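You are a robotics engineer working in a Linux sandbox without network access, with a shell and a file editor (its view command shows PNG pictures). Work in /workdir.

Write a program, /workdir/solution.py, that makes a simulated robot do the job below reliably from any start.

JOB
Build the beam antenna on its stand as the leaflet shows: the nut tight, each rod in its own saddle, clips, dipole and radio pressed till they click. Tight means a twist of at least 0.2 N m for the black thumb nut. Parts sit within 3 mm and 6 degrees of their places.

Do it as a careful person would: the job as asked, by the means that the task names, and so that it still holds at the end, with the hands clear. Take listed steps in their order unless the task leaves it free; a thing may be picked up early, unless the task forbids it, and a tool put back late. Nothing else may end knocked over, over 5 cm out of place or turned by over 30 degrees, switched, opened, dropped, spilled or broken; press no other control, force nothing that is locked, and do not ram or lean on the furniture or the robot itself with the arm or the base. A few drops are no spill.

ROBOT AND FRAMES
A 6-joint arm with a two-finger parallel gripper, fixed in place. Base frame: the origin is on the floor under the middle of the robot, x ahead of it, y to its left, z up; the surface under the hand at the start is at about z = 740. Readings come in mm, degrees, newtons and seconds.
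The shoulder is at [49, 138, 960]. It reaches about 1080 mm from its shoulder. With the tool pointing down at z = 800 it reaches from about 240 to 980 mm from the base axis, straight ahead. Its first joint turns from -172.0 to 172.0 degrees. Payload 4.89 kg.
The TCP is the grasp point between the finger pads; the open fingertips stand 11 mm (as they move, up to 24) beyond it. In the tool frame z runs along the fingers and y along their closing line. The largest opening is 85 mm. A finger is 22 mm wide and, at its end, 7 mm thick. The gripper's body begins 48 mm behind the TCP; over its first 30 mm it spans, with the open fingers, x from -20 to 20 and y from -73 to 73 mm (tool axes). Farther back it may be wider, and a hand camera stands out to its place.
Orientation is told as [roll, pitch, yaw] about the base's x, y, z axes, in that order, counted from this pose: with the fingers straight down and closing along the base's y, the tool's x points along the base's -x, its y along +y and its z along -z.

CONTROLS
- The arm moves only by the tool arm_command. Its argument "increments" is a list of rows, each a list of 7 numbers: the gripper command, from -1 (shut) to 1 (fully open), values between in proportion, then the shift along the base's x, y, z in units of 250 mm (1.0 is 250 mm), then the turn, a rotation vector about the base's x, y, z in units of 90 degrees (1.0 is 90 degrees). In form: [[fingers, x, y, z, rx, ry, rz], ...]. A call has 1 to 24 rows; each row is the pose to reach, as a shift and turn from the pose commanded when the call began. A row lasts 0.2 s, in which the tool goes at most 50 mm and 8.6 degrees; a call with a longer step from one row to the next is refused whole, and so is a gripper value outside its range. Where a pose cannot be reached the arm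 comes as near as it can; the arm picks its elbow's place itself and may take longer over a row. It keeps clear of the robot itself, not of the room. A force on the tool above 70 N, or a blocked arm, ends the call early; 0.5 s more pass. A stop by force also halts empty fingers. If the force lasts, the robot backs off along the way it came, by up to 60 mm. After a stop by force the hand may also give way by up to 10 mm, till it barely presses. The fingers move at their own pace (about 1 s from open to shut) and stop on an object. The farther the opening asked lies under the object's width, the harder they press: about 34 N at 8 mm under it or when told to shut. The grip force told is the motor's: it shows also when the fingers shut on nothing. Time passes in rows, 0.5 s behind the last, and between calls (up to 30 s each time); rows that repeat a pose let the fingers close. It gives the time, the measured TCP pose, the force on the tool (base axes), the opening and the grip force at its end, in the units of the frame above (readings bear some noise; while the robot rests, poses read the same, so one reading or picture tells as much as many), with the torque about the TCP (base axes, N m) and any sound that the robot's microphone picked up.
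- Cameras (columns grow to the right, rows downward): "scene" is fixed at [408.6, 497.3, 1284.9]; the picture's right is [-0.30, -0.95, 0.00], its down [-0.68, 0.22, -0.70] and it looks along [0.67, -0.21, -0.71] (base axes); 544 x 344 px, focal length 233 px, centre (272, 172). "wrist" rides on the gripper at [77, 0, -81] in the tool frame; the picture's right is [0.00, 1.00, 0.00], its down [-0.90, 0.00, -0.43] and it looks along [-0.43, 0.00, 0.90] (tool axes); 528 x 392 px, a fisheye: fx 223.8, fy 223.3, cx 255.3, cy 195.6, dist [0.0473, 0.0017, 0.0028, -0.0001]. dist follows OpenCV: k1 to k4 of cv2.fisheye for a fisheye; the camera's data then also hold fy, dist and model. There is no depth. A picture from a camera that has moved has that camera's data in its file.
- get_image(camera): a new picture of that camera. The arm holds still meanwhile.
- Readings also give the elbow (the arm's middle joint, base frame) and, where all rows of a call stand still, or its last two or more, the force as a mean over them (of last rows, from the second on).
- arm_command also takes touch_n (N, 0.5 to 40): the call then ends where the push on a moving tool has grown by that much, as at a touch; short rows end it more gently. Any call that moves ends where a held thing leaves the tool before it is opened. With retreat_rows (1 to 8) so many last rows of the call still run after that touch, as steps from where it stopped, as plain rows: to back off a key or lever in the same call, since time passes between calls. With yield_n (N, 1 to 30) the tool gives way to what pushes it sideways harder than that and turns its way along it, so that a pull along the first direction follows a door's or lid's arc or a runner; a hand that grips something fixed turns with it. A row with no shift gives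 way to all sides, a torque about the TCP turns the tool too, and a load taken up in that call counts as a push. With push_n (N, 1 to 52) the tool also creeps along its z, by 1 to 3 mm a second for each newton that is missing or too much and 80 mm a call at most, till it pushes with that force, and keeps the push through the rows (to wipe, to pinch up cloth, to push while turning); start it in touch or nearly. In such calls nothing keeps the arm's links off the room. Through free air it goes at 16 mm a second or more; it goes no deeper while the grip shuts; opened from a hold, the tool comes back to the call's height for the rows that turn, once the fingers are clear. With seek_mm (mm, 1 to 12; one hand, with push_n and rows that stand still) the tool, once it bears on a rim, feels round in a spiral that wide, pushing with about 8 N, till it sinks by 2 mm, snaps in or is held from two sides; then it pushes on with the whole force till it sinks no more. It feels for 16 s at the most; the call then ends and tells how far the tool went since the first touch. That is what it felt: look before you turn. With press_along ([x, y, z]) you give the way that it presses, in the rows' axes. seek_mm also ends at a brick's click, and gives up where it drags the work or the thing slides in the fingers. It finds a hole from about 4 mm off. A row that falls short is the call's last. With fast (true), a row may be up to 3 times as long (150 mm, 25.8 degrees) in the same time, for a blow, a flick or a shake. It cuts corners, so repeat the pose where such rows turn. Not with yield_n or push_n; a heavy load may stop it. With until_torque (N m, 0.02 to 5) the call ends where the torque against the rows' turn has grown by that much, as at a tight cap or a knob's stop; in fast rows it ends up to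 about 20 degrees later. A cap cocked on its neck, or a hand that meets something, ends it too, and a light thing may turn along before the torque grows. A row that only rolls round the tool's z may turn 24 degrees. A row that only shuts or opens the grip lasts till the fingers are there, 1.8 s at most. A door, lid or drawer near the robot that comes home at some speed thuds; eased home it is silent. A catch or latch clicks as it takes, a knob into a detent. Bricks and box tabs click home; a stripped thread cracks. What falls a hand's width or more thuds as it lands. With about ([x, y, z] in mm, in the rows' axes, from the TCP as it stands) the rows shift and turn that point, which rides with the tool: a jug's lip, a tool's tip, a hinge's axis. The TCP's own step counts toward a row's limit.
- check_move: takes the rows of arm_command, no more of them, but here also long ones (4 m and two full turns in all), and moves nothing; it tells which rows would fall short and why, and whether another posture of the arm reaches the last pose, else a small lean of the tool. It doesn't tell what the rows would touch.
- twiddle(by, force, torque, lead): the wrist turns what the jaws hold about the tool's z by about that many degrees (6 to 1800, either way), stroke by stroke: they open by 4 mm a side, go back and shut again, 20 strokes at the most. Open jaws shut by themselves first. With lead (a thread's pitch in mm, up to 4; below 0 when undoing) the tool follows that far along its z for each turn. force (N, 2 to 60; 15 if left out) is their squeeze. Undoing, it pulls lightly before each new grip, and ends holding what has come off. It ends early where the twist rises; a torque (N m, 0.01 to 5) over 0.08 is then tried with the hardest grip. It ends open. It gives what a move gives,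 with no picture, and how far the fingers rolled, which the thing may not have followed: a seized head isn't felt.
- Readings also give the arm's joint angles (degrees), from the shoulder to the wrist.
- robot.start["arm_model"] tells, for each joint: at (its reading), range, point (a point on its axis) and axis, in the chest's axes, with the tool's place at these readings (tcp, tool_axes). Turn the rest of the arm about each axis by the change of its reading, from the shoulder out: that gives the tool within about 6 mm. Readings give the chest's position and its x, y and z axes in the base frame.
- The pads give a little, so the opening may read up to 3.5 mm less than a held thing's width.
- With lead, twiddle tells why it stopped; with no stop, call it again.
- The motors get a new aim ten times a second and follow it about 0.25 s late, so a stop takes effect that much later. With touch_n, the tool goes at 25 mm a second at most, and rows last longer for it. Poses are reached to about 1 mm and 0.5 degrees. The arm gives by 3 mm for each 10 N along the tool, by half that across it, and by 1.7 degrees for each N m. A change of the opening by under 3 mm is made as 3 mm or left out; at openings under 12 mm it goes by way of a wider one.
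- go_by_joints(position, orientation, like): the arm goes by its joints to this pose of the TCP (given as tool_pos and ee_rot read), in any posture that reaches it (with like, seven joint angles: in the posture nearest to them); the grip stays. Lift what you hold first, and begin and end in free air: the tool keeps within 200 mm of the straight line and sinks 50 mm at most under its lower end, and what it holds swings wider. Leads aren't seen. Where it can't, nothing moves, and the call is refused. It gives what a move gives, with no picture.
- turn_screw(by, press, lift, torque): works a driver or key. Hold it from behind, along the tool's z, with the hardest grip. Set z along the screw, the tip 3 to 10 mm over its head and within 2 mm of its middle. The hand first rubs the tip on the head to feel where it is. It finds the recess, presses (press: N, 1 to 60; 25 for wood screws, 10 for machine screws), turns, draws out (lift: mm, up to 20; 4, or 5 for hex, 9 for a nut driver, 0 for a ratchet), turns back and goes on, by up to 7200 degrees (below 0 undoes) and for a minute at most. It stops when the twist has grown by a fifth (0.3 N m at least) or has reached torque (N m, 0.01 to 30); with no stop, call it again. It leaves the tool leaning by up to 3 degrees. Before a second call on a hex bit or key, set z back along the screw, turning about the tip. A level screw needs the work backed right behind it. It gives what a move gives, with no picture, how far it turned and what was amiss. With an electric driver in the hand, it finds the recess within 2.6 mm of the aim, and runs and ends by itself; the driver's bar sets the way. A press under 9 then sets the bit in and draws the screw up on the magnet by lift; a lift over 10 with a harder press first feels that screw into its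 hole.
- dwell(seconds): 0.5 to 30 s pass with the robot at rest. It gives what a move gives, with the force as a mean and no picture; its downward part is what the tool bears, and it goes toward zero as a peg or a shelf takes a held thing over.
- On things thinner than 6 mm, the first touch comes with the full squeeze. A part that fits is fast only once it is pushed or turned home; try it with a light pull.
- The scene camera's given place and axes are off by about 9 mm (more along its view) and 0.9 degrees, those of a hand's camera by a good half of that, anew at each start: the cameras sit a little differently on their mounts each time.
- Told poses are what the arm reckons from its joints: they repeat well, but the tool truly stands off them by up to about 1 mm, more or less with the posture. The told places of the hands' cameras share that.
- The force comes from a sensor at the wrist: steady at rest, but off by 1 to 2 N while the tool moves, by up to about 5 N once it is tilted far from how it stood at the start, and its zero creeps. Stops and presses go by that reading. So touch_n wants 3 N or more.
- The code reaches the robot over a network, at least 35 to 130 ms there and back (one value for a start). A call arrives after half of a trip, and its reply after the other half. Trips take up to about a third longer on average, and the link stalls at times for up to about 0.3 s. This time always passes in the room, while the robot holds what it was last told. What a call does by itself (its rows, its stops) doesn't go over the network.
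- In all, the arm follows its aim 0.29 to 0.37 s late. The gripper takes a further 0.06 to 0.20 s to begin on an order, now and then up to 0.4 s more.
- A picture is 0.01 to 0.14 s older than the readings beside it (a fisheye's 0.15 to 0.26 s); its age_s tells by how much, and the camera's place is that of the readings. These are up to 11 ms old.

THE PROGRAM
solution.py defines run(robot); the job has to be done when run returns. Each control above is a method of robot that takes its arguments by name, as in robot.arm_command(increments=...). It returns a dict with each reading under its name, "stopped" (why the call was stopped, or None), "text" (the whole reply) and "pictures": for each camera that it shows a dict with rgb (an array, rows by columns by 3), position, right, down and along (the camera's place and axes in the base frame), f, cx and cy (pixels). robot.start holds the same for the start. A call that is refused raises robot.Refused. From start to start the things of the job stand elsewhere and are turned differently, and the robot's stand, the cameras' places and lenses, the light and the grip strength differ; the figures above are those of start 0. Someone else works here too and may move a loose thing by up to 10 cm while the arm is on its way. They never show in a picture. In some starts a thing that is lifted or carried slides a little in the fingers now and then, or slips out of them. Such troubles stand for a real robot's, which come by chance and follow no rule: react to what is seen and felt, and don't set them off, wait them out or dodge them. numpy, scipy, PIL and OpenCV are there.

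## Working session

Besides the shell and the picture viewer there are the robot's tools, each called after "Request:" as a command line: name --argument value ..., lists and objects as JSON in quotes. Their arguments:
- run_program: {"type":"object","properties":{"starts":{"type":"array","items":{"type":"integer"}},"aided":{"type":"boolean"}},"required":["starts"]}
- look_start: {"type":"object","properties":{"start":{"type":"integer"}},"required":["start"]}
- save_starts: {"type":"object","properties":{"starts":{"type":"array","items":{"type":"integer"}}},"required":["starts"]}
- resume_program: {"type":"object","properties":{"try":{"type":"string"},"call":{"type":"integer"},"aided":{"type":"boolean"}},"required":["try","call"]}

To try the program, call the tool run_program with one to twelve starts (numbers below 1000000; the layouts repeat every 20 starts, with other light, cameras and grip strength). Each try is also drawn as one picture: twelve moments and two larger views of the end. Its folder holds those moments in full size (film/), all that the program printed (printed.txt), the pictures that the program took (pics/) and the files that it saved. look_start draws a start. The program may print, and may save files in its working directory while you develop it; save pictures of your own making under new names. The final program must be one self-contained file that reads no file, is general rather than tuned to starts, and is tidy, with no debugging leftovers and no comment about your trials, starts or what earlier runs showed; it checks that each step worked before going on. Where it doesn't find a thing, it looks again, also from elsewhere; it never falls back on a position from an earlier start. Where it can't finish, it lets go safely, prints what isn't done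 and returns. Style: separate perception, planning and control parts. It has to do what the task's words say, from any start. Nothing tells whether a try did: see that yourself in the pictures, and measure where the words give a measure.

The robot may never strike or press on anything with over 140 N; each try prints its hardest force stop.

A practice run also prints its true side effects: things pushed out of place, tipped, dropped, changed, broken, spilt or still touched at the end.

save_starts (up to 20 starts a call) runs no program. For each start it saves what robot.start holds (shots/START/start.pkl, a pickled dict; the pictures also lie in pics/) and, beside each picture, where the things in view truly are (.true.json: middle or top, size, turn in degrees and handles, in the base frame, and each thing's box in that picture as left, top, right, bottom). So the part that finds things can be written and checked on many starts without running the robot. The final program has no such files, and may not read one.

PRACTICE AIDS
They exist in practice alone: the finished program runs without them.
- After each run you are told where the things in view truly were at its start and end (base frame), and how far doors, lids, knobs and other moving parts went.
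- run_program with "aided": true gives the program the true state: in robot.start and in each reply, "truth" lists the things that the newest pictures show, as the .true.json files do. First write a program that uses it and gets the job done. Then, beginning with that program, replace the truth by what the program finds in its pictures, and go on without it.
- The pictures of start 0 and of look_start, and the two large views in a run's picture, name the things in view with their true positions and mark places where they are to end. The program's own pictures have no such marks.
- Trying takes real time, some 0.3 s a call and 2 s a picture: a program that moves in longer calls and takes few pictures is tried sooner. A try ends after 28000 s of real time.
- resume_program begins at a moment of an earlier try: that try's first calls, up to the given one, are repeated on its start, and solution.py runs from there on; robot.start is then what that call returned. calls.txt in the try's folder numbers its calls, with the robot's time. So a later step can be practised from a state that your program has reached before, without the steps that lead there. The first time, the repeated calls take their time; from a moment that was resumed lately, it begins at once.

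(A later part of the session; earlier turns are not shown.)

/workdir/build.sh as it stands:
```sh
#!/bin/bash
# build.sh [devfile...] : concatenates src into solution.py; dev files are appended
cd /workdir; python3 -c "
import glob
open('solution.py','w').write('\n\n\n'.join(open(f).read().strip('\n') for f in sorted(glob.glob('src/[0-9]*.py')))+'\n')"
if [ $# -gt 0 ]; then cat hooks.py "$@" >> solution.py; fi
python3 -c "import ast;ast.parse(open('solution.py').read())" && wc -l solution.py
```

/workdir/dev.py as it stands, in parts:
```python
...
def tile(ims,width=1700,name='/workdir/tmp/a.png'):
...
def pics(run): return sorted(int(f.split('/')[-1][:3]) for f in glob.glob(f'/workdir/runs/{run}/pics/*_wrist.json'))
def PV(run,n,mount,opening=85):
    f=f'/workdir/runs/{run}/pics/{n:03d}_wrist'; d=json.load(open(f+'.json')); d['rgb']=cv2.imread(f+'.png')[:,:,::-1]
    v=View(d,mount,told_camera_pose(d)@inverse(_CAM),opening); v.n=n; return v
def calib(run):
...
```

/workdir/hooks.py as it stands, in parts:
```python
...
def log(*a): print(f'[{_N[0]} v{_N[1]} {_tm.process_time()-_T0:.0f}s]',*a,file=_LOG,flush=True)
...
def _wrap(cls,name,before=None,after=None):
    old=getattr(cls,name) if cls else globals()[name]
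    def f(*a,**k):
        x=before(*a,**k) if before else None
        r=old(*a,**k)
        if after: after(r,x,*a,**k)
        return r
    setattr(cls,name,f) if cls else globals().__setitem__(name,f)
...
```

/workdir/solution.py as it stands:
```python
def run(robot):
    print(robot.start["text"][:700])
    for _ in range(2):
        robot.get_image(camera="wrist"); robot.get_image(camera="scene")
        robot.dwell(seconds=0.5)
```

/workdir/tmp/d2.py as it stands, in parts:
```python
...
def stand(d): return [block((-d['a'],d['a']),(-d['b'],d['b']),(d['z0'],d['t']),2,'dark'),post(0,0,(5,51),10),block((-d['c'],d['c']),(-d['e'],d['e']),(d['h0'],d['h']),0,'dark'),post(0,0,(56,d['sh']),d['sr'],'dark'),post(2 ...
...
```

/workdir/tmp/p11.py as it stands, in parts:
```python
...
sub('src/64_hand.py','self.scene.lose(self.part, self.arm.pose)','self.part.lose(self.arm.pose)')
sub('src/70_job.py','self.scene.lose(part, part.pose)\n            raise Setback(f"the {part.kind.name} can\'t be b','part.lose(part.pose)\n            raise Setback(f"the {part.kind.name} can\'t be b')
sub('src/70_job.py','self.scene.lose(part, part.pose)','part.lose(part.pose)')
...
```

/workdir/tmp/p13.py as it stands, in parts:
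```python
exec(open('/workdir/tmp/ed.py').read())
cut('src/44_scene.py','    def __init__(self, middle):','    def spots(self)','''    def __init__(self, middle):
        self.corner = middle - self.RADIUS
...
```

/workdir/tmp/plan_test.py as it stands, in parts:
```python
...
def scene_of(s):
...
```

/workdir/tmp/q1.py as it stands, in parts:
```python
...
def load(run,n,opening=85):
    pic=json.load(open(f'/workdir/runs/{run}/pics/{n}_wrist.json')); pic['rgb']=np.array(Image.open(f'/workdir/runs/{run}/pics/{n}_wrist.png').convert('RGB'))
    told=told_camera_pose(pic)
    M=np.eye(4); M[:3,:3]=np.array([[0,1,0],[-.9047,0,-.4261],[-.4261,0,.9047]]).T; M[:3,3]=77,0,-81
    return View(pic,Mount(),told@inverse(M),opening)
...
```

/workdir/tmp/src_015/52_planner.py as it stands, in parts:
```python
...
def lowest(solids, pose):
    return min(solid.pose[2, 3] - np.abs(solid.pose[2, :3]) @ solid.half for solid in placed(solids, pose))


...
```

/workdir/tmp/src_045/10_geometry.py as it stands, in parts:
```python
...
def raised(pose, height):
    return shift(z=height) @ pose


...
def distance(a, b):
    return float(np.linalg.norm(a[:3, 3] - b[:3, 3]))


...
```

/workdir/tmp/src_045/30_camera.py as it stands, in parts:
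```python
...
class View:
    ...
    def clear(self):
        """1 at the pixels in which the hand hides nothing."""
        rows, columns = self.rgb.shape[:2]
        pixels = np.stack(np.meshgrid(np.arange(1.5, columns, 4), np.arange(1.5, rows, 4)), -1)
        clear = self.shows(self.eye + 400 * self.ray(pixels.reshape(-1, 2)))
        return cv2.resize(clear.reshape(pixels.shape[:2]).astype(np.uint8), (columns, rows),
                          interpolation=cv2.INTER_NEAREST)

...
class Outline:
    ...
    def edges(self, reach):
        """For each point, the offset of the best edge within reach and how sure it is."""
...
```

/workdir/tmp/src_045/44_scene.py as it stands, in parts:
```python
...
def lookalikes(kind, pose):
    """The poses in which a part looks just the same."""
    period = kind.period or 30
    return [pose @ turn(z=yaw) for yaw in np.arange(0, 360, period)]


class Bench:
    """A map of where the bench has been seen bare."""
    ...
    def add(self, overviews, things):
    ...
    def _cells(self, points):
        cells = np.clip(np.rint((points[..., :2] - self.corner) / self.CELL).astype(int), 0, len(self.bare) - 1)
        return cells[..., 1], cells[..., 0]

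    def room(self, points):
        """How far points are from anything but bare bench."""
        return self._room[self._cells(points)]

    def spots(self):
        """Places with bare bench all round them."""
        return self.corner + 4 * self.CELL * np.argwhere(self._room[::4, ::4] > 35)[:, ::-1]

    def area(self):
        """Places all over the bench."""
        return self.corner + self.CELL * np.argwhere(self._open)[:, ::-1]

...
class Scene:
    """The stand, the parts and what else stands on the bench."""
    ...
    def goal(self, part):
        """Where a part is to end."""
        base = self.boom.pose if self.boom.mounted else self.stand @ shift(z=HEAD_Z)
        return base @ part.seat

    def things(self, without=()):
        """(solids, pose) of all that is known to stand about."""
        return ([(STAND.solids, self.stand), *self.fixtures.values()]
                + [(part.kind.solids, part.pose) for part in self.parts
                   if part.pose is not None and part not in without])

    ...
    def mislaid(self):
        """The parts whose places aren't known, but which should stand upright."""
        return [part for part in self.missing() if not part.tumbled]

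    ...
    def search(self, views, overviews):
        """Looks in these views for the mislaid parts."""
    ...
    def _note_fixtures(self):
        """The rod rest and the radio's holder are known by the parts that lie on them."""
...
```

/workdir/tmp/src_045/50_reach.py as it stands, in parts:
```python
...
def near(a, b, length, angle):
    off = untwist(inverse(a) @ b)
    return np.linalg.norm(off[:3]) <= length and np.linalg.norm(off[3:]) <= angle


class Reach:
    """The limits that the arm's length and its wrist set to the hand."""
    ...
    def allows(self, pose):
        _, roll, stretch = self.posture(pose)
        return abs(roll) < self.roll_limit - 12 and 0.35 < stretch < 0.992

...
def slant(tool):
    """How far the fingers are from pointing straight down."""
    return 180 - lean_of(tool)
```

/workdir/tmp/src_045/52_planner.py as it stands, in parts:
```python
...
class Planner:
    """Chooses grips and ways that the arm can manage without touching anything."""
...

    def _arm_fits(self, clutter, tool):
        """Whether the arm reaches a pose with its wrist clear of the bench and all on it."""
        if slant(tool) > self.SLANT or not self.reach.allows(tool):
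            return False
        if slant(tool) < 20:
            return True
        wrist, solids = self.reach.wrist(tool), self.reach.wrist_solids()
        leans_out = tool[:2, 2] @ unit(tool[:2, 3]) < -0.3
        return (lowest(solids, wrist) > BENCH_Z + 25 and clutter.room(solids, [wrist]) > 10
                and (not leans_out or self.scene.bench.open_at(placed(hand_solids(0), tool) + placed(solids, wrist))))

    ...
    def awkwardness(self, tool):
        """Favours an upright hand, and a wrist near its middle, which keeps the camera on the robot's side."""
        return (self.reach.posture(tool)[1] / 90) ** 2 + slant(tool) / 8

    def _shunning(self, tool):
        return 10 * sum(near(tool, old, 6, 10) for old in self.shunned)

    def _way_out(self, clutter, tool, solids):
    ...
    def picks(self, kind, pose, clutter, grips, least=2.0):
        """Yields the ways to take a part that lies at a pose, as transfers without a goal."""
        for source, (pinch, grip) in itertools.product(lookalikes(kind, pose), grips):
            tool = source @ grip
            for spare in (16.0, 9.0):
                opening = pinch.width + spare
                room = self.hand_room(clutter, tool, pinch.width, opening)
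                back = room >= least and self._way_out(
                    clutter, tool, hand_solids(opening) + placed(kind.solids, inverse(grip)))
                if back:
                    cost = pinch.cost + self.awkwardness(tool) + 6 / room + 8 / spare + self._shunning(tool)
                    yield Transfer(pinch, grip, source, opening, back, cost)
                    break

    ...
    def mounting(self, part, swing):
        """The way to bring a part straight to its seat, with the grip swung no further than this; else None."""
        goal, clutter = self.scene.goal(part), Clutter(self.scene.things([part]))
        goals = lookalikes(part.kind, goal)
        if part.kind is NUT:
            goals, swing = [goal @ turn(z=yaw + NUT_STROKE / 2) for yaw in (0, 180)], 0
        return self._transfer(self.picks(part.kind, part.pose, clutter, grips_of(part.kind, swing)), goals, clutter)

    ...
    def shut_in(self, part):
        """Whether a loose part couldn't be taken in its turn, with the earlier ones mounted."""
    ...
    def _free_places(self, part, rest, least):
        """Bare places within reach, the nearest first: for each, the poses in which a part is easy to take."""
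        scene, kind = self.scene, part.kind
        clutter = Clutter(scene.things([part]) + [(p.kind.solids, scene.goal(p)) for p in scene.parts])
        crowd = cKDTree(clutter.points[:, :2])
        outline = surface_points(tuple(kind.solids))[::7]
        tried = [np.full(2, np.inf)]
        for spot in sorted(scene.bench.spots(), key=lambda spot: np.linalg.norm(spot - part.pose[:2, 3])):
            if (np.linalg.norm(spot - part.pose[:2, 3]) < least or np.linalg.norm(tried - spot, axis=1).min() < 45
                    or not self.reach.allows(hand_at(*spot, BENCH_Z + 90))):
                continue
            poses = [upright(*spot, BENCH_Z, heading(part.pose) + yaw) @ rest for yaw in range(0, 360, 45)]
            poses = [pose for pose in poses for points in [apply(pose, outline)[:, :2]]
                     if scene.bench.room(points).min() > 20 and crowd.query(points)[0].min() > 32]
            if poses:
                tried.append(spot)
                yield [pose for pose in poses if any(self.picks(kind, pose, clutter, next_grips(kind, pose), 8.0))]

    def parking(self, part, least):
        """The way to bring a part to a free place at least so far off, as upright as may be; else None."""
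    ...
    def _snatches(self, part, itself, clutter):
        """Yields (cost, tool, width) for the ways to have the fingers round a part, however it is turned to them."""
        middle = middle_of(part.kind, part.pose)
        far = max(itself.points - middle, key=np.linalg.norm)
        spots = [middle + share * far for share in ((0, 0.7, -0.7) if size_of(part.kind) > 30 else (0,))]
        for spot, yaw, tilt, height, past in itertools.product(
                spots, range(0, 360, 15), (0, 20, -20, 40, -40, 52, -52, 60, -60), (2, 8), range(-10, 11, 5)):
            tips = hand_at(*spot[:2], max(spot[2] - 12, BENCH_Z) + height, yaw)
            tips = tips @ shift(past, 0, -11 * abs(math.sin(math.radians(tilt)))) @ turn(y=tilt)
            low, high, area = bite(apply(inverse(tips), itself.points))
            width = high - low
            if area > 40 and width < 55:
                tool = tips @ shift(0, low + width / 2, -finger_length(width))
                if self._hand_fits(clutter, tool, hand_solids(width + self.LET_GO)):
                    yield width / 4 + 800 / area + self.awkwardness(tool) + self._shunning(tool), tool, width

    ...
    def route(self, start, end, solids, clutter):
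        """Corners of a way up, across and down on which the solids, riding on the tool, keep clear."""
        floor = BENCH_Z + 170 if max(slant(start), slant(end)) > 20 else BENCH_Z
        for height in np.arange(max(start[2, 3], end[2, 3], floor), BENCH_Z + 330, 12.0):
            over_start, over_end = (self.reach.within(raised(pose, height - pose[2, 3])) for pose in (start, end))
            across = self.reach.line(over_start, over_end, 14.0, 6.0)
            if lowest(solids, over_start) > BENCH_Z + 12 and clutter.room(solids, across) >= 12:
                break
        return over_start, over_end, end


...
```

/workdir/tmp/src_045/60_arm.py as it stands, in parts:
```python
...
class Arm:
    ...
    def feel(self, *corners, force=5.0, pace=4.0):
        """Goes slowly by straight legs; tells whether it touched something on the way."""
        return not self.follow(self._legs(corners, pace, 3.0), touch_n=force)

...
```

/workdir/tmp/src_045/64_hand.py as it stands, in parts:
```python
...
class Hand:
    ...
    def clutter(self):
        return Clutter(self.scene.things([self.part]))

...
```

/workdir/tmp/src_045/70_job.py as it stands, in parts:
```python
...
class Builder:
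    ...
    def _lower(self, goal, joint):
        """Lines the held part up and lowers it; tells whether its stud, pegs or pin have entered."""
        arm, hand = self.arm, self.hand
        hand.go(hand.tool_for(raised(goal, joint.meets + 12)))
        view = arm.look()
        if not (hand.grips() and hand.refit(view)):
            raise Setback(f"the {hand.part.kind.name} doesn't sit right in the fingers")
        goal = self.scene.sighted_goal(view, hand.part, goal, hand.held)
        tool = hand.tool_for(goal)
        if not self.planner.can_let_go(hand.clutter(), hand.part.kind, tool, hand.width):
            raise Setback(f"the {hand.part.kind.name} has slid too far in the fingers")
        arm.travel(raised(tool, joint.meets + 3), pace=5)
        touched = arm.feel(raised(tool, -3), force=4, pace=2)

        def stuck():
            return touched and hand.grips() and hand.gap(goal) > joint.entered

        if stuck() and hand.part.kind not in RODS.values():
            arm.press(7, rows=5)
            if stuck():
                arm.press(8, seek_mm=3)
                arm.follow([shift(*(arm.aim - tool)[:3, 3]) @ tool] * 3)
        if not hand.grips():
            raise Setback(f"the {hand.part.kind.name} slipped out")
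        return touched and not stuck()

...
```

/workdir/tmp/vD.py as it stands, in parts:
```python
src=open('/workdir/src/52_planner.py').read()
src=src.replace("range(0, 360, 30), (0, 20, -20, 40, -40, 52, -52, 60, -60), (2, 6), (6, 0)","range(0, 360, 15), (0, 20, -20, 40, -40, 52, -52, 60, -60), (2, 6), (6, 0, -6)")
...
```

View /workdir/tmp/a.png

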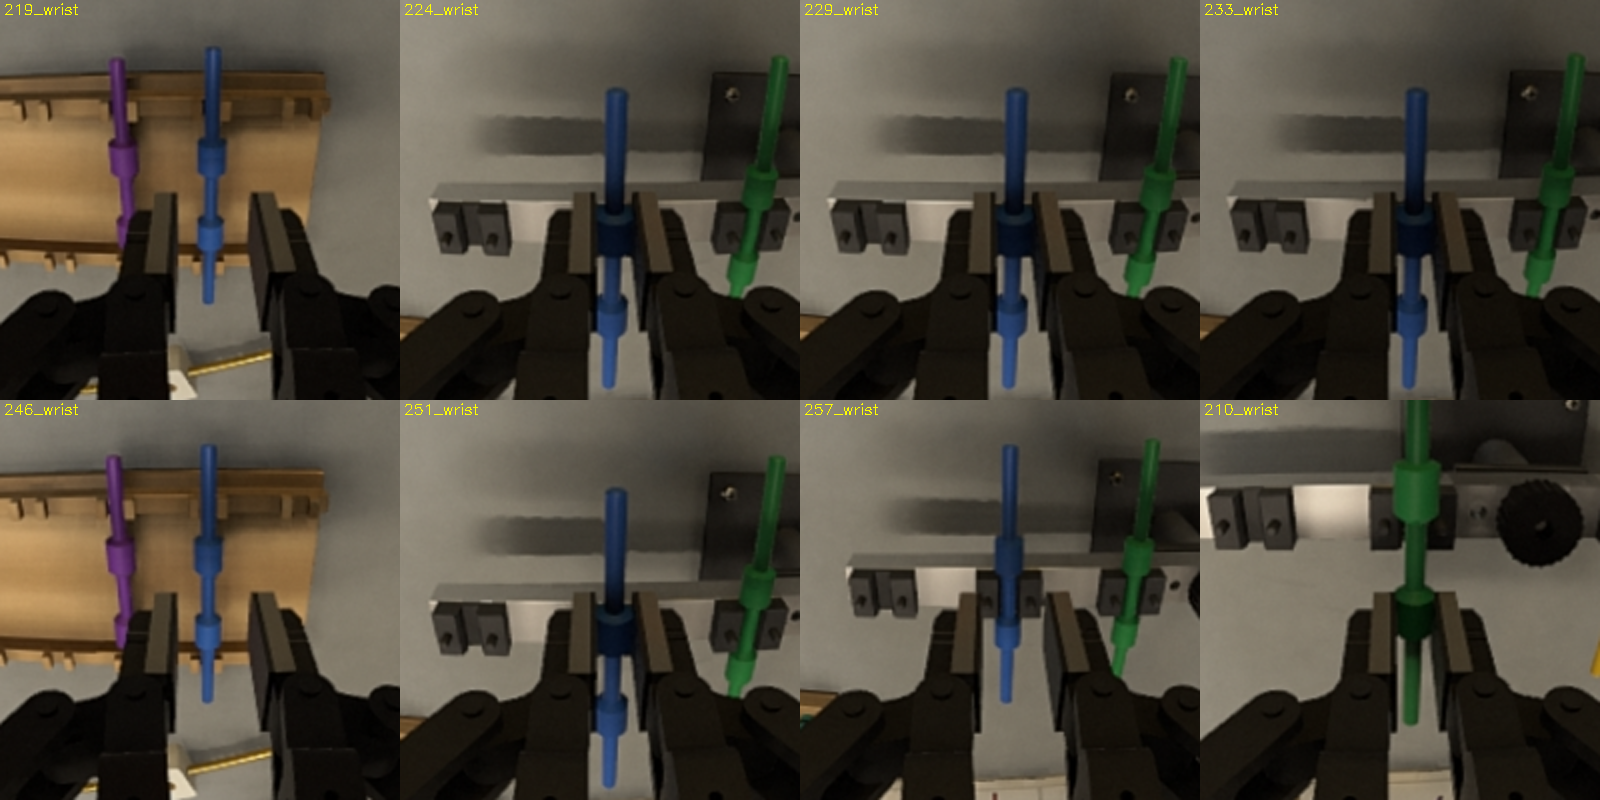

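```bash
cd /workdir && cat tmp/ed.py; python3 - <<'EOF'
def edit(p,pairs):
    s=open(p).read()
    for a,b in pairs:
        assert s.count(a)==1,a
        s=s.replace(a,b)
    open(p,'w').write(s)
edit('src/52_planner.py',[
('''    def _arm_fits(self, clutter, tool):
        """Whether the arm reaches a pose with its wrist clear of the bench and all on it."""
        if slant(tool) > self.SLANT or not self.reach.allows(tool):
            return False
        if slant(tool) < 20:
''','''    def _arm_fits(self, clutter, tool):
        return slant(tool) <= self.SLANT and self.reach.allows(tool) and self._wrist_clear(clutter, tool)

    def _wrist_clear(self, clutter, tool):
        """Whether, at a pose of the tool, the wrist keeps clear of the bench and all on it."""
        if slant(tool) < 20:
'''),
('''    def _shunning(self, tool):
        return 10 * sum(near(tool, old, 6, 10) for old in self.shunned)
''','''    def _failures(self, tool):
        return sum(near(tool, old, 6, 10) for old in self.shunned)
'''),
('''        """Yields the ways to take a part that lies at a pose, as transfers without a goal."""
        for source, (pinch, grip) in itertools.product(lookalikes(kind, pose), grips):
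            tool = source @ grip
            for spare in (16.0, 9.0):
''','''        """Yields the ways to take a part that lies at a pose, as transfers without a goal; none that failed twice."""
        for source, (pinch, grip) in itertools.product(lookalikes(kind, pose), grips):
            tool = source @ grip
            for spare in (16.0, 9.0) if self._failures(tool) < 2 else ():
'''),
('8 / spare + self._shunning(tool)','8 / spare + 10 * self._failures(tool)'),
('self.awkwardness(tool) + self._shunning(tool), tool, width','self.awkwardness(tool) + 10 * self._failures(tool), tool, width'),
('''        """Corners of a way up, across and down on which the solids, riding on the tool, keep clear."""
        floor = BENCH_Z + 170 if max(slant(start), slant(end)) > 20 else BENCH_Z
        for height in np.arange(max(start[2, 3], end[2, 3], floor), BENCH_Z + 330, 12.0):
''','''        """Corners of the lowest way up, across and down on which the solids, riding on the tool, keep clear."""
        for height in np.arange(max(start[2, 3], end[2, 3]), BENCH_Z + 330, 12.0):
'''),
('''            if lowest(solids, over_start) > BENCH_Z + 12 and clutter.room(solids, across) >= 12:
                break
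''','''            if (min(lowest(solids, tool) for tool in [over_start, *across]) > BENCH_Z + 12
                    and clutter.room(solids, across) >= 12
                    and (height > BENCH_Z + 170 or all(self._wrist_clear(clutter, tool) for tool in across))):
                break
'''),
])
edit('src/44_scene.py',[
('''        """Places with bare bench all round them."""
        return self.corner + 4 * self.CELL * np.argwhere(self._room[::4, ::4] > 35)[:, ::-1]
''','''        """Places with bare bench all round them, well away from its edges."""
        good = (self._room > 35) & (ndimage.distance_transform_edt(self._open) * self.CELL > 70)
        return self.corner + 4 * self.CELL * np.argwhere(good[::4, ::4])[:, ::-1]
'''),
])
edit('src/70_job.py',[('touched = arm.feel(raised(tool, -3), force=4, pace=2)','touched = arm.feel(raised(tool, -5), force=4, pace=2)')])
EOF
cat tmp/plan_test.py; cat tmp/drop.py; ./build.sh; awk 'length>120' solution.py
```

```text
def sub(f,a,b):
    f='/workdir/'+f; s=open(f).read(); assert s.count(a)==1,(f,a,s.count(a)); open(f,'w').write(s.replace(a,b))
def cut(f,a,b,new=''):
    f='/workdir/'+f; s=open(f).read(); assert s.count(a)==1,(f,a,s.count(a)); i=s.index(a); j=s.index(b,i) if b else len(s); open(f,'w').write(s[:i]+new+s[j:])
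exec(open('/workdir/dev.py').read())
import time
LAY=pickle.load(open('tmp/lay.pkl','rb'))
def scene_of(s):
    L=LAY[s]; sc=Scene(); x,y=L['stand'][:2,3]; sc.stand=upright(round((x-20)/50)*50+20,round((y-40)/50)*50+40,740,-90)
    T=list(L['things'])
    for p in sc.parts:
        t=[t for t in T if t['name']==NAMES[p.kind.name]][0]; T.remove(t)
        p.pose=upright(*t['centre'][:2],740,t['yaw'])@shift(z=p.kind.heights[0])
    sc._note_fixtures(); ov=[]
    for k in (0,1):
        a,r=pickle.load(open(f'runs/00{5 if s<10 else 6}_start{s}/sv{k}.pkl','rb')); ov.append(View(r['pictures']['wrist'],Mount(),tp(a),85))
    sc.bench=Bench(sc.stand[:2,3]); sc.bench.add(ov,sc.things())
    return sc
RE=Reach(pickle.load(open('shots/0/start.pkl','rb')))
def tl(w): return '' if H(w.goal@w.grip)[4]<1 else 't%.0f'%H(w.goal@w.grip)[4]
if __name__=='__main__':
  for s in map(int,sys.argv[1:]):
    t0=time.time(); sc=scene_of(s); out=[]; pl=Planner(RE,sc)
    for p in sc.parts:
        if not pl.shut_in(p): continue
        w=pl.parking(p,0)
        out.append(f'P:{p.kind.name[:4]}{tl(w)}>{distance(p.pose,w.goal):.0f}L{lean_of(w.goal):.0f}' if w else 'NOSPOT'); p.pose=w.goal if w else p.pose
    for p in sc.parts:
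        w=pl.mounting(p,0) or pl.mounting(p,15)
        out.append(p.kind.name[:2]+('!!' if not w else tl(w)+('*' if w.pinch.cost else '')+('' if w.back==50 else 'B')))
        if p.kind in (CLIP,DIPOLE,RADIO) and pl.pushing(p,JOINTS[p.kind].snap_top) is None: out.append('NOPUSH')
        p.pose=sc.goal(p); p.mounted=True
    print(s,*out,'%.0fs'%(time.time()-t0),flush=True)
# dev: lets each part fall once at a random time of its carry
_RNG=[None]; _DROP=dict(t=None,done=set(),now=0.0,share=1.0,first=0,span=(1.0,7.5))
_note0=Arm._note
def _note1(s,reply): _note0(s,reply); _DROP['now']=reply['time']
Arm._note=_note1
_grasp0=Hand._grasp
def _grasp1(s,part,*a,**k):
    r=_grasp0(s,part,*a,**k); _DROP['t']=None; i=s.scene.parts.index(part)
    if r is None and part not in _DROP['done'] and i>=_DROP['first'] and _DROP.get('mounting') is part:
        _DROP['done'].add(part)
        if _RNG[0].random()<_DROP['share']: _DROP['t']=_DROP['now']+0.4+_RNG[0].uniform(*_DROP['span'])
    return r
Hand._grasp=_grasp1
_wrap(Builder,'_mount',lambda b,p:_DROP.update(mounting=p))
_follow0=Arm.follow
def _follow1(s,poses,openings=None,**o):
    h=_B[0].hand if _B[0] else None
    if _DROP['t'] and h and h.part and not openings and set(o)<={'touch_n'}:
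        k=max(int((_DROP['t']-_DROP['now']-0.3)/0.2),0)
        if k<len(poses):
            _DROP['t']=None; shut=s.asked_opening; ps=(list(poses)+[poses[-1]]*3)[:k+3]
            if not _follow0(s,ps,[shut]*k+[h.width+8]*3,**o) and s.opening<h.width+2:
                _follow0(s,[s.aim],[shut]); s.stop='touch'; return False
            log('DROPPED',h.part.kind.name,H(s.pose))
            _follow0(s,[s.aim]*2,[h.width+8]*2); _follow0(s,[raised(s.aim,25)]*2); _follow0(s,[s.aim],[shut]); s.stop='the held thing left the tool'; s.aim=s.pose
            return False
    return _follow0(s,poses,openings,**o)
Arm.follow=_follow1
def drop_build(b):
    _B[0]=b; _RNG[0]=np.random.default_rng(int(abs(b.arm.robot.start['pictures']['scene']['position'][0])*1000)+_DROP.get('seed',0)); fails={}
    while True:
        try:
            b.hand.empty(); b._work(); break
        except Setback as e:
            todo=[p for p in b.scene.parts if not p.fast]
            if not todo: break
            p=todo[0]; fails[p]=fails.get(p,0)+1
            if fails[p]>=_DROP.get('tries',3) and b.hand.part is None:
                log('GAVE UP',p.kind.name); print('gave up',p.kind.name)
                if p.kind in (BOOM,NUT): break
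                if p.kind is DIPOLE: break
                if p.pose is not None: b.scene.fixtures[id(p)]=(p.kind.solids,p.pose)
                b.scene.parts.remove(p)
            if fails[p]>6: break
        except Exception:
            log('CRASH',_tb.format_exc()); print('crash'); break
    b._stand_clear(); print('dropped',len(_DROP['done']),'undone',[p.kind.name for p in b.scene.parts if not p.fast])
def run(robot):
    drop_build(Builder(robot))
2263 solution.py
```

```bash
cd /workdir && export OMP_NUM_THREADS=1 OPENBLAS_NUM_THREADS=1; (python3 tmp/plan_test.py 0 1 2 3 4 5 6 7 8 9 > tmp/o1.txt 2>&1 &  python3 tmp/plan_test.py 10 11 12 13 14 15 16 17 18 19 > tmp/o2.txt 2>&1; wait); cat tmp/o1.txt tmp/o2.txt
```

```text
0 P:clip>382L0 P:dipo>224L0 bo nu re ye gr bl pu cl* cl cl* cl* cl* di ra 5s
1 P:clip>537L0 P:clip>496L0 P:clip>413L0 P:clip>290L0 bo nu re ye gr bl pu cl* cl cl cl* cl di ra 5s
2 P:yell>216L0 P:clip>277L0 P:dipo>230L0 bo* nu re ye gr bl pu cl* cl* cl* cl* cl* di ra 3s
3 P:clip>267L0 P:clip>572L0 P:clip>426L0 P:clip>370L0 bo nu re ye gr bl pu cl cl cl cl cl di ra 5s
4 P:nut>80L0 P:yell>218L0 P:blue>218L0 P:purp>183L0 P:clip>267L0 P:clip>328L0 bo nu re ye gr bl pu cl* cl cl cl* cl* di ra 8s
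5 P:clip>355L0 P:clip>247L0 P:clip>245L0 P:dipo>233L0 bo nu re ye gr bl pu cl* cl* cl* cl cl di ra 5s
6 P:clip>75L0 P:clip>210L0 P:clip>300L0 P:clip>172L0 bo nu re ye gr bl pu cl* cl cl cl* cl di ra 5s
7 P:clip>200L0 P:clip>204L0 P:clip>206L0 P:clip>182L0 P:dipo>179L0 bo nu re ye gr bl pu cl cl cl* cl* cl di ra 5s
8 P:yell>208L0 P:blue>232L0 P:clip>548L0 P:clip>477L0 P:clip>350L0 bo nu re ye gr bl pu cl cl cl cl* cl di ra 4s
9 P:nut>127L0 P:yell>260L0 P:clip>398L0 P:clip>269L0 bot15 nu ret15 ye gr bl pu clt15 cl cl cl* cl* di ra 4s
10 P:nut>85L0 P:clip>290L0 P:clip>427L0 P:clip>365L0 P:clip>336L0 P:dipo>245L0 bot15 nu re ye gr bl pu cl cl cl cl cl* di ra 6s
11 P:nut>101L0 P:clip>103L0 P:clip>133L0 P:clip>222L0 P:clip>220L0 P:clip>343L0 bo nu re ye gr bl pu cl cl cl cl cl di ra 5s
12 P:nut>121L0 P:clip>266L0 P:clip>363L0 P:clip>260L0 bo nu re ye gr bl pu cl* cl cl cl* cl di ra 6s
13 P:clip>369L0 P:clip>199L0 P:clip>326L0 bo nu re ye gr bl pu cl cl cl* cl cl* di ra 5s
14 P:yell>205L0 P:clip>304L0 P:clip>298L0 bo nu re ye gr bl pu cl cl* cl cl* cl* di ra 4s
15 P:clip>103L0 P:clip>494L0 P:clip>336L0 bo nu re ye gr bl pu cl cl cl cl* cl* di ra 3s
16 P:clip>268L0 P:clip>111L0 P:clip>223L0 bo nu re ye gr bl pu cl cl* cl* cl cl* di ra 3s
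17 P:clip>112L0 P:clip>288L0 P:clip>198L0 bo nu re ye gr bl pu cl* cl* cl* cl* cl* di ra 3s
18 P:clip>281L0 P:clip>252L0 bo nu re ye gr bl pu cl cl cl cl* cl* di ra 3s
19 P:clip>268L0 P:clip>247L0 P:dipo>179L0 bo nu re ye gr bl pu cl cl* cl cl cl* di ra 3s
```

```bash
cd /workdir && cat > tmp/s6.py <<'EOF'
import sys; sys.argv=sys.argv[:1]
exec(open('/workdir/tmp/plan_test.py').read().split("if __name__")[0])
ims=[]
for s in (15,1,3,7):
    sc=scene_of(s); b=sc.bench; A=b.area()-sc.stand[:2,3]; near_=A[np.abs(A[:,1])<100]
    print(s,'front',near_[:,0].min(),'back',near_[:,0].max(),'left',A[np.abs(A[:,0])<80][:,1].max())
    im=np.dstack([b._open*120,(b._room>0)*120,b.used*255]).astype(np.uint8)
    im[b._cells(b.spots())]=255
    ims.append(cv2.resize(im[::-1,::-1].transpose(1,0,2)[80:270,80:350],None,fx=3,fy=3,interpolation=cv2.INTER_NEAREST))
tile(ims)
EOF
python3 tmp/s6.py
```

```text
15 front -192.0 back 180.0 left 220.0
1 front -176.0 back 268.0 left 228.0
3 front -164.0 back 252.0 left 220.0
7 front -188.0 back 208.0 left 204.0
```

View /workdir/tmp/a.png

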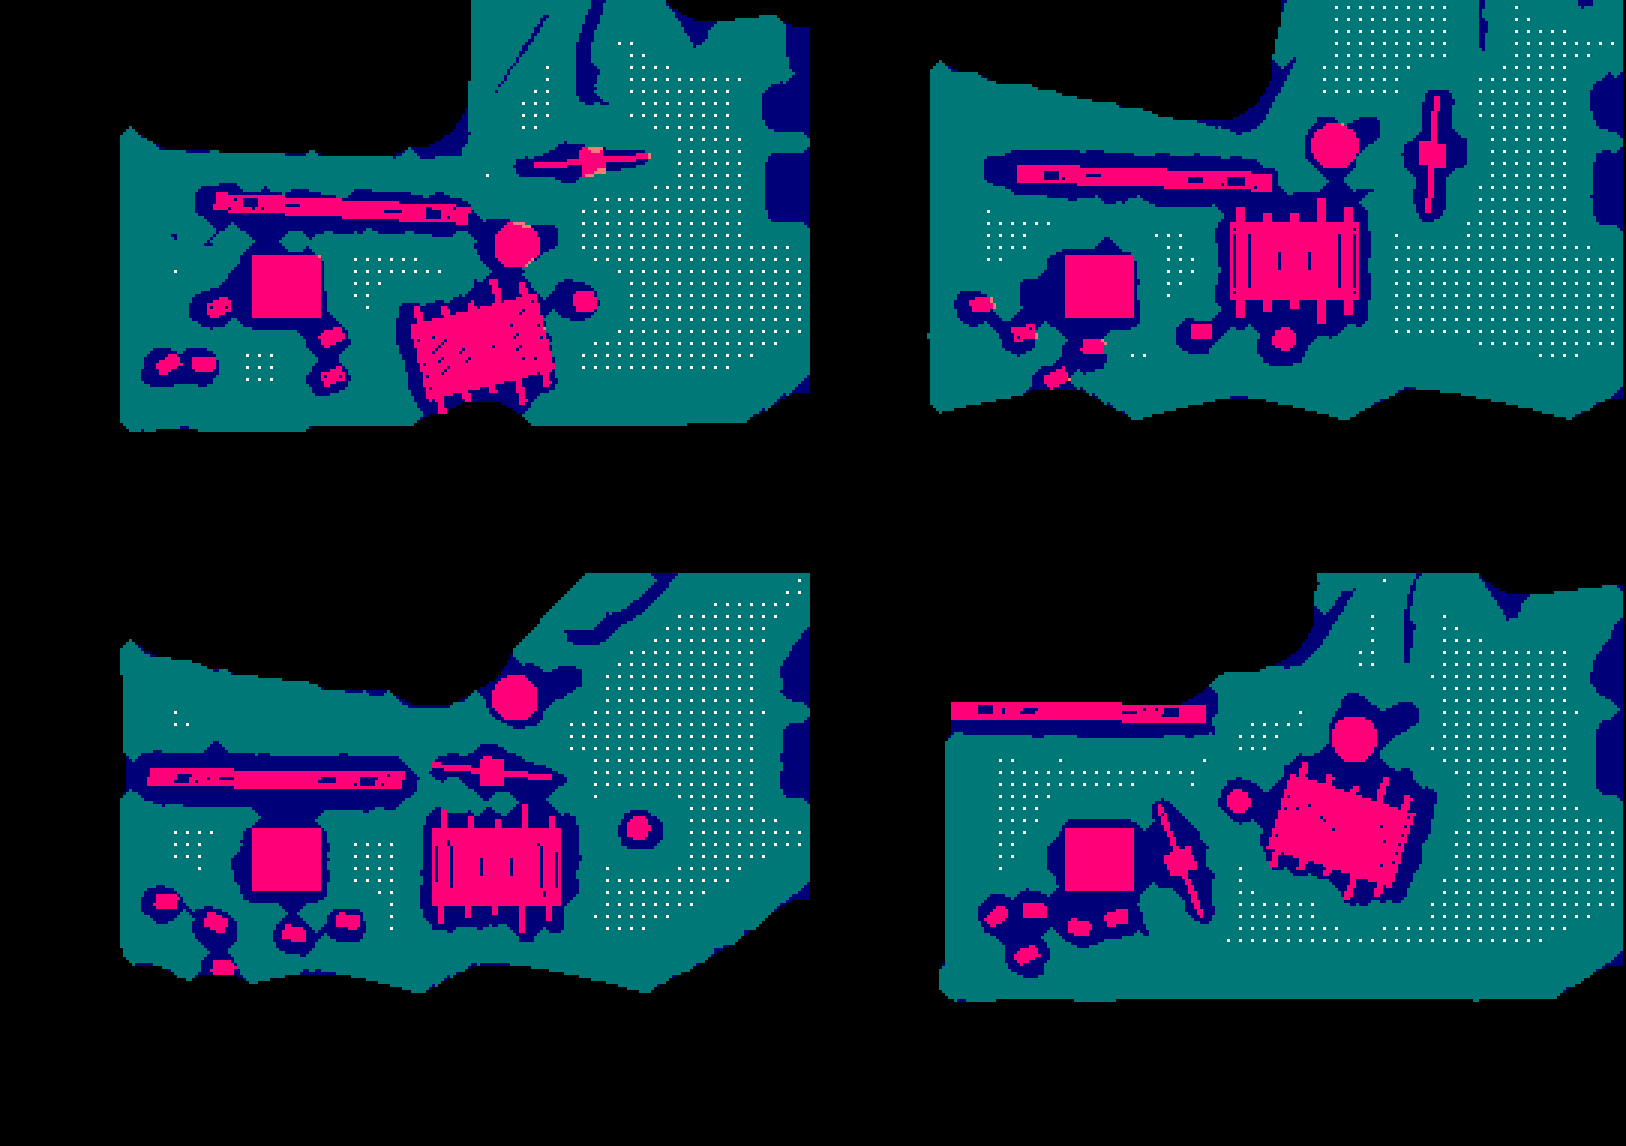

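```bash
cd /workdir && python3 - <<'EOF'
def edit(p,pairs):
    s=open(p).read()
    for a,b in pairs:
        assert s.count(a)==1,a
        s=s.replace(a,b)
    open(p,'w').write(s)
edit('src/44_scene.py',[
('''    def spots(self):
        """Places with bare bench all round them, well away from its edges."""
        good = (self._room > 35) & (ndimage.distance_transform_edt(self._open) * self.CELL > 70)
        return self.corner + 4 * self.CELL * np.argwhere(good[::4, ::4])[:, ::-1]
''','''    def spots(self, origin):
        """Places with bare bench all round them; those near a point but not near the bench's edge come first."""
        places = self.corner + 4 * self.CELL * np.argwhere(self._room[::4, ::4] > 35)[:, ::-1]
        from_edge = ndimage.distance_transform_edt(self._open)[self._cells(places)] * self.CELL
        return places[np.argsort(np.linalg.norm(places - origin, axis=1) + 7 * np.maximum(80 - from_edge, 0))]
''')])
edit('src/52_planner.py',[
('''        for spot in sorted(scene.bench.spots(), key=lambda spot: np.linalg.norm(spot - part.pose[:2, 3])):
''','''        for spot in scene.bench.spots(part.pose[:2, 3]):
'''),
('"""Bare places within reach, the nearest first:','"""Bare places within reach, the handiest first:')])
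EOF
cat > tmp/s7.py <<'EOF'
import sys; sys.path.insert(0,'/workdir')
exec(open('/workdir/dev.py').read())
from multiprocessing import Pool
RE=Reach(pickle.load(open('shots/0/start.pkl','rb')))
def one(run):
    f=f'/workdir/tmp/sv_{run}.pkl'
    if not os.path.exists(f):
        m,stand=calib(run); ns=pics(run)[1:]
        ov=[PV(run,n,m) for n in ns[:4]]
        sc=Scene(); sc.stand=stand; sc.search(ov,ov)
        for n in ns[10:14]:
            v=PV(run,n,m)
            if not sc.mislaid() or v.tool[2,3]<1030: break
            ov.append(v); sc.search([v],ov)
        sc.bench=Bench(stand[:2,3]); sc.bench.add(ov,sc.things())
        pickle.dump((stand,[p.pose for p in sc.parts],sc.bench.bare,sc.bench.used),open(f,'wb'))
    stand,poses,bare,used=pickle.load(open(f,'rb'))
    sc=Scene(); sc.stand=stand
    for p,q in zip(sc.parts,poses): p.pose=q
    sc._note_fixtures(); b=sc.bench=Bench(stand[:2,3]); b.bare,b.used=bare,used; b.add([],sc.things())
    E=ndimage.distance_transform_edt(b._open)*4
    pl=Planner(RE,sc); out=[]
    for p in sc.parts:
        if not pl.shut_in(p): continue
        w=pl.parking(p,0)
        out.append(f'{p.kind.name[:4]}>{distance(p.pose,w.goal):.0f}/e{E[b._cells(w.goal[:3,3])]:.0f}' if w else 'NOSPOT'); p.pose=w.goal if w else p.pose
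    for p in sc.parts:
        w=pl.mounting(p,0) or pl.mounting(p,15)
        if not w: out.append(p.kind.name+'!!')
        p.pose=sc.goal(p); p.mounted=True
    print(run,*out,flush=True)
if __name__=='__main__':
    runs=[r for r in sorted(os.listdir('/workdir/runs')) if r[:3] in ('039','045') and int(r[-3:])<320]
    with Pool(2) as p: p.map(one,runs,1)
EOF
export OMP_NUM_THREADS=1 OPENBLAS_NUM_THREADS=1; python3 tmp/s7.py 2>&1 | grep -v Warn | sort
```

```text
039_start300 clip>222/e68 dipo>195/e200
039_start301 clip>56/e84 clip>70/e68 clip>210/e68 clip>183/e80
039_start302 yell>213/e160 clip>282/e79 dipo>230/e130
039_start303 clip>129/e80 clip>130/e64 clip>70/e68 clip>264/e92
039_start304 yell>177/e191 blue>176/e112 purp>182/e80 clip>149/e141 clip>115/e64
039_start305 clip>174/e226 clip>186/e182 clip>151/e48 dipo>190/e145
039_start306 clip>57/e80 clip>62/e80 clip>63/e64 clip>95/e64
039_start307 clip>61/e80 clip>199/e80 clip>187/e96 clip>208/e80 dipo>176/e112
039_start308 yell>191/e80 blue>216/e112 clip>66/e80 clip>63/e48 clip>93/e56
039_start309 nut>127/e160 yell>196/e149 clip>286/e192 clip>94/e52
039_start310 nut>85/e211 clip>130/e80 clip>55/e64 clip>108/e52 clip>413/e149 dipo>231/e118
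039_start311 nut>89/e188 clip>100/e80 clip>134/e173 clip>199/e104 clip>251/e106 clip>227/e96
045_start312 nut>108/e122 clip>62/e64 clip>245/e76 clip>60/e48
045_start313 clip>141/e96 clip>146/e160 clip>200/e48
045_start314 yell>211/e128 clip>122/e68 clip>93/e68
045_start315 clip>74/e80 clip>396/e166 clip>177/e56
045_start316 clip>63/e80 clip>169/e96 clip>317/e136
045_start317 clip>91/e67 clip>110/e68 clip>85/e56
045_start318 clip>147/e80 clip>355/e92
045_start319 clip>268/e84 clip>63/e52 dipo>123/e112
```

```bash
cd /workdir && cat > tmp/cfg.py <<'EOF'
_DROP.update(share=0.7,first=5)
_wrap(Planner,'route',after=lambda r,x,s,a,b,so,c: log('ROUTE slants %.0f %.0f'%(slant(a),slant(b)),'z',round(a[2,3]),round(r[0][2,3]),round(b[2,3])) if max(slant(a),slant(b))>20 else None)
EOF
./build.sh tmp/drop.py tmp/cfg.py
```

```text
2402 solution.py
```

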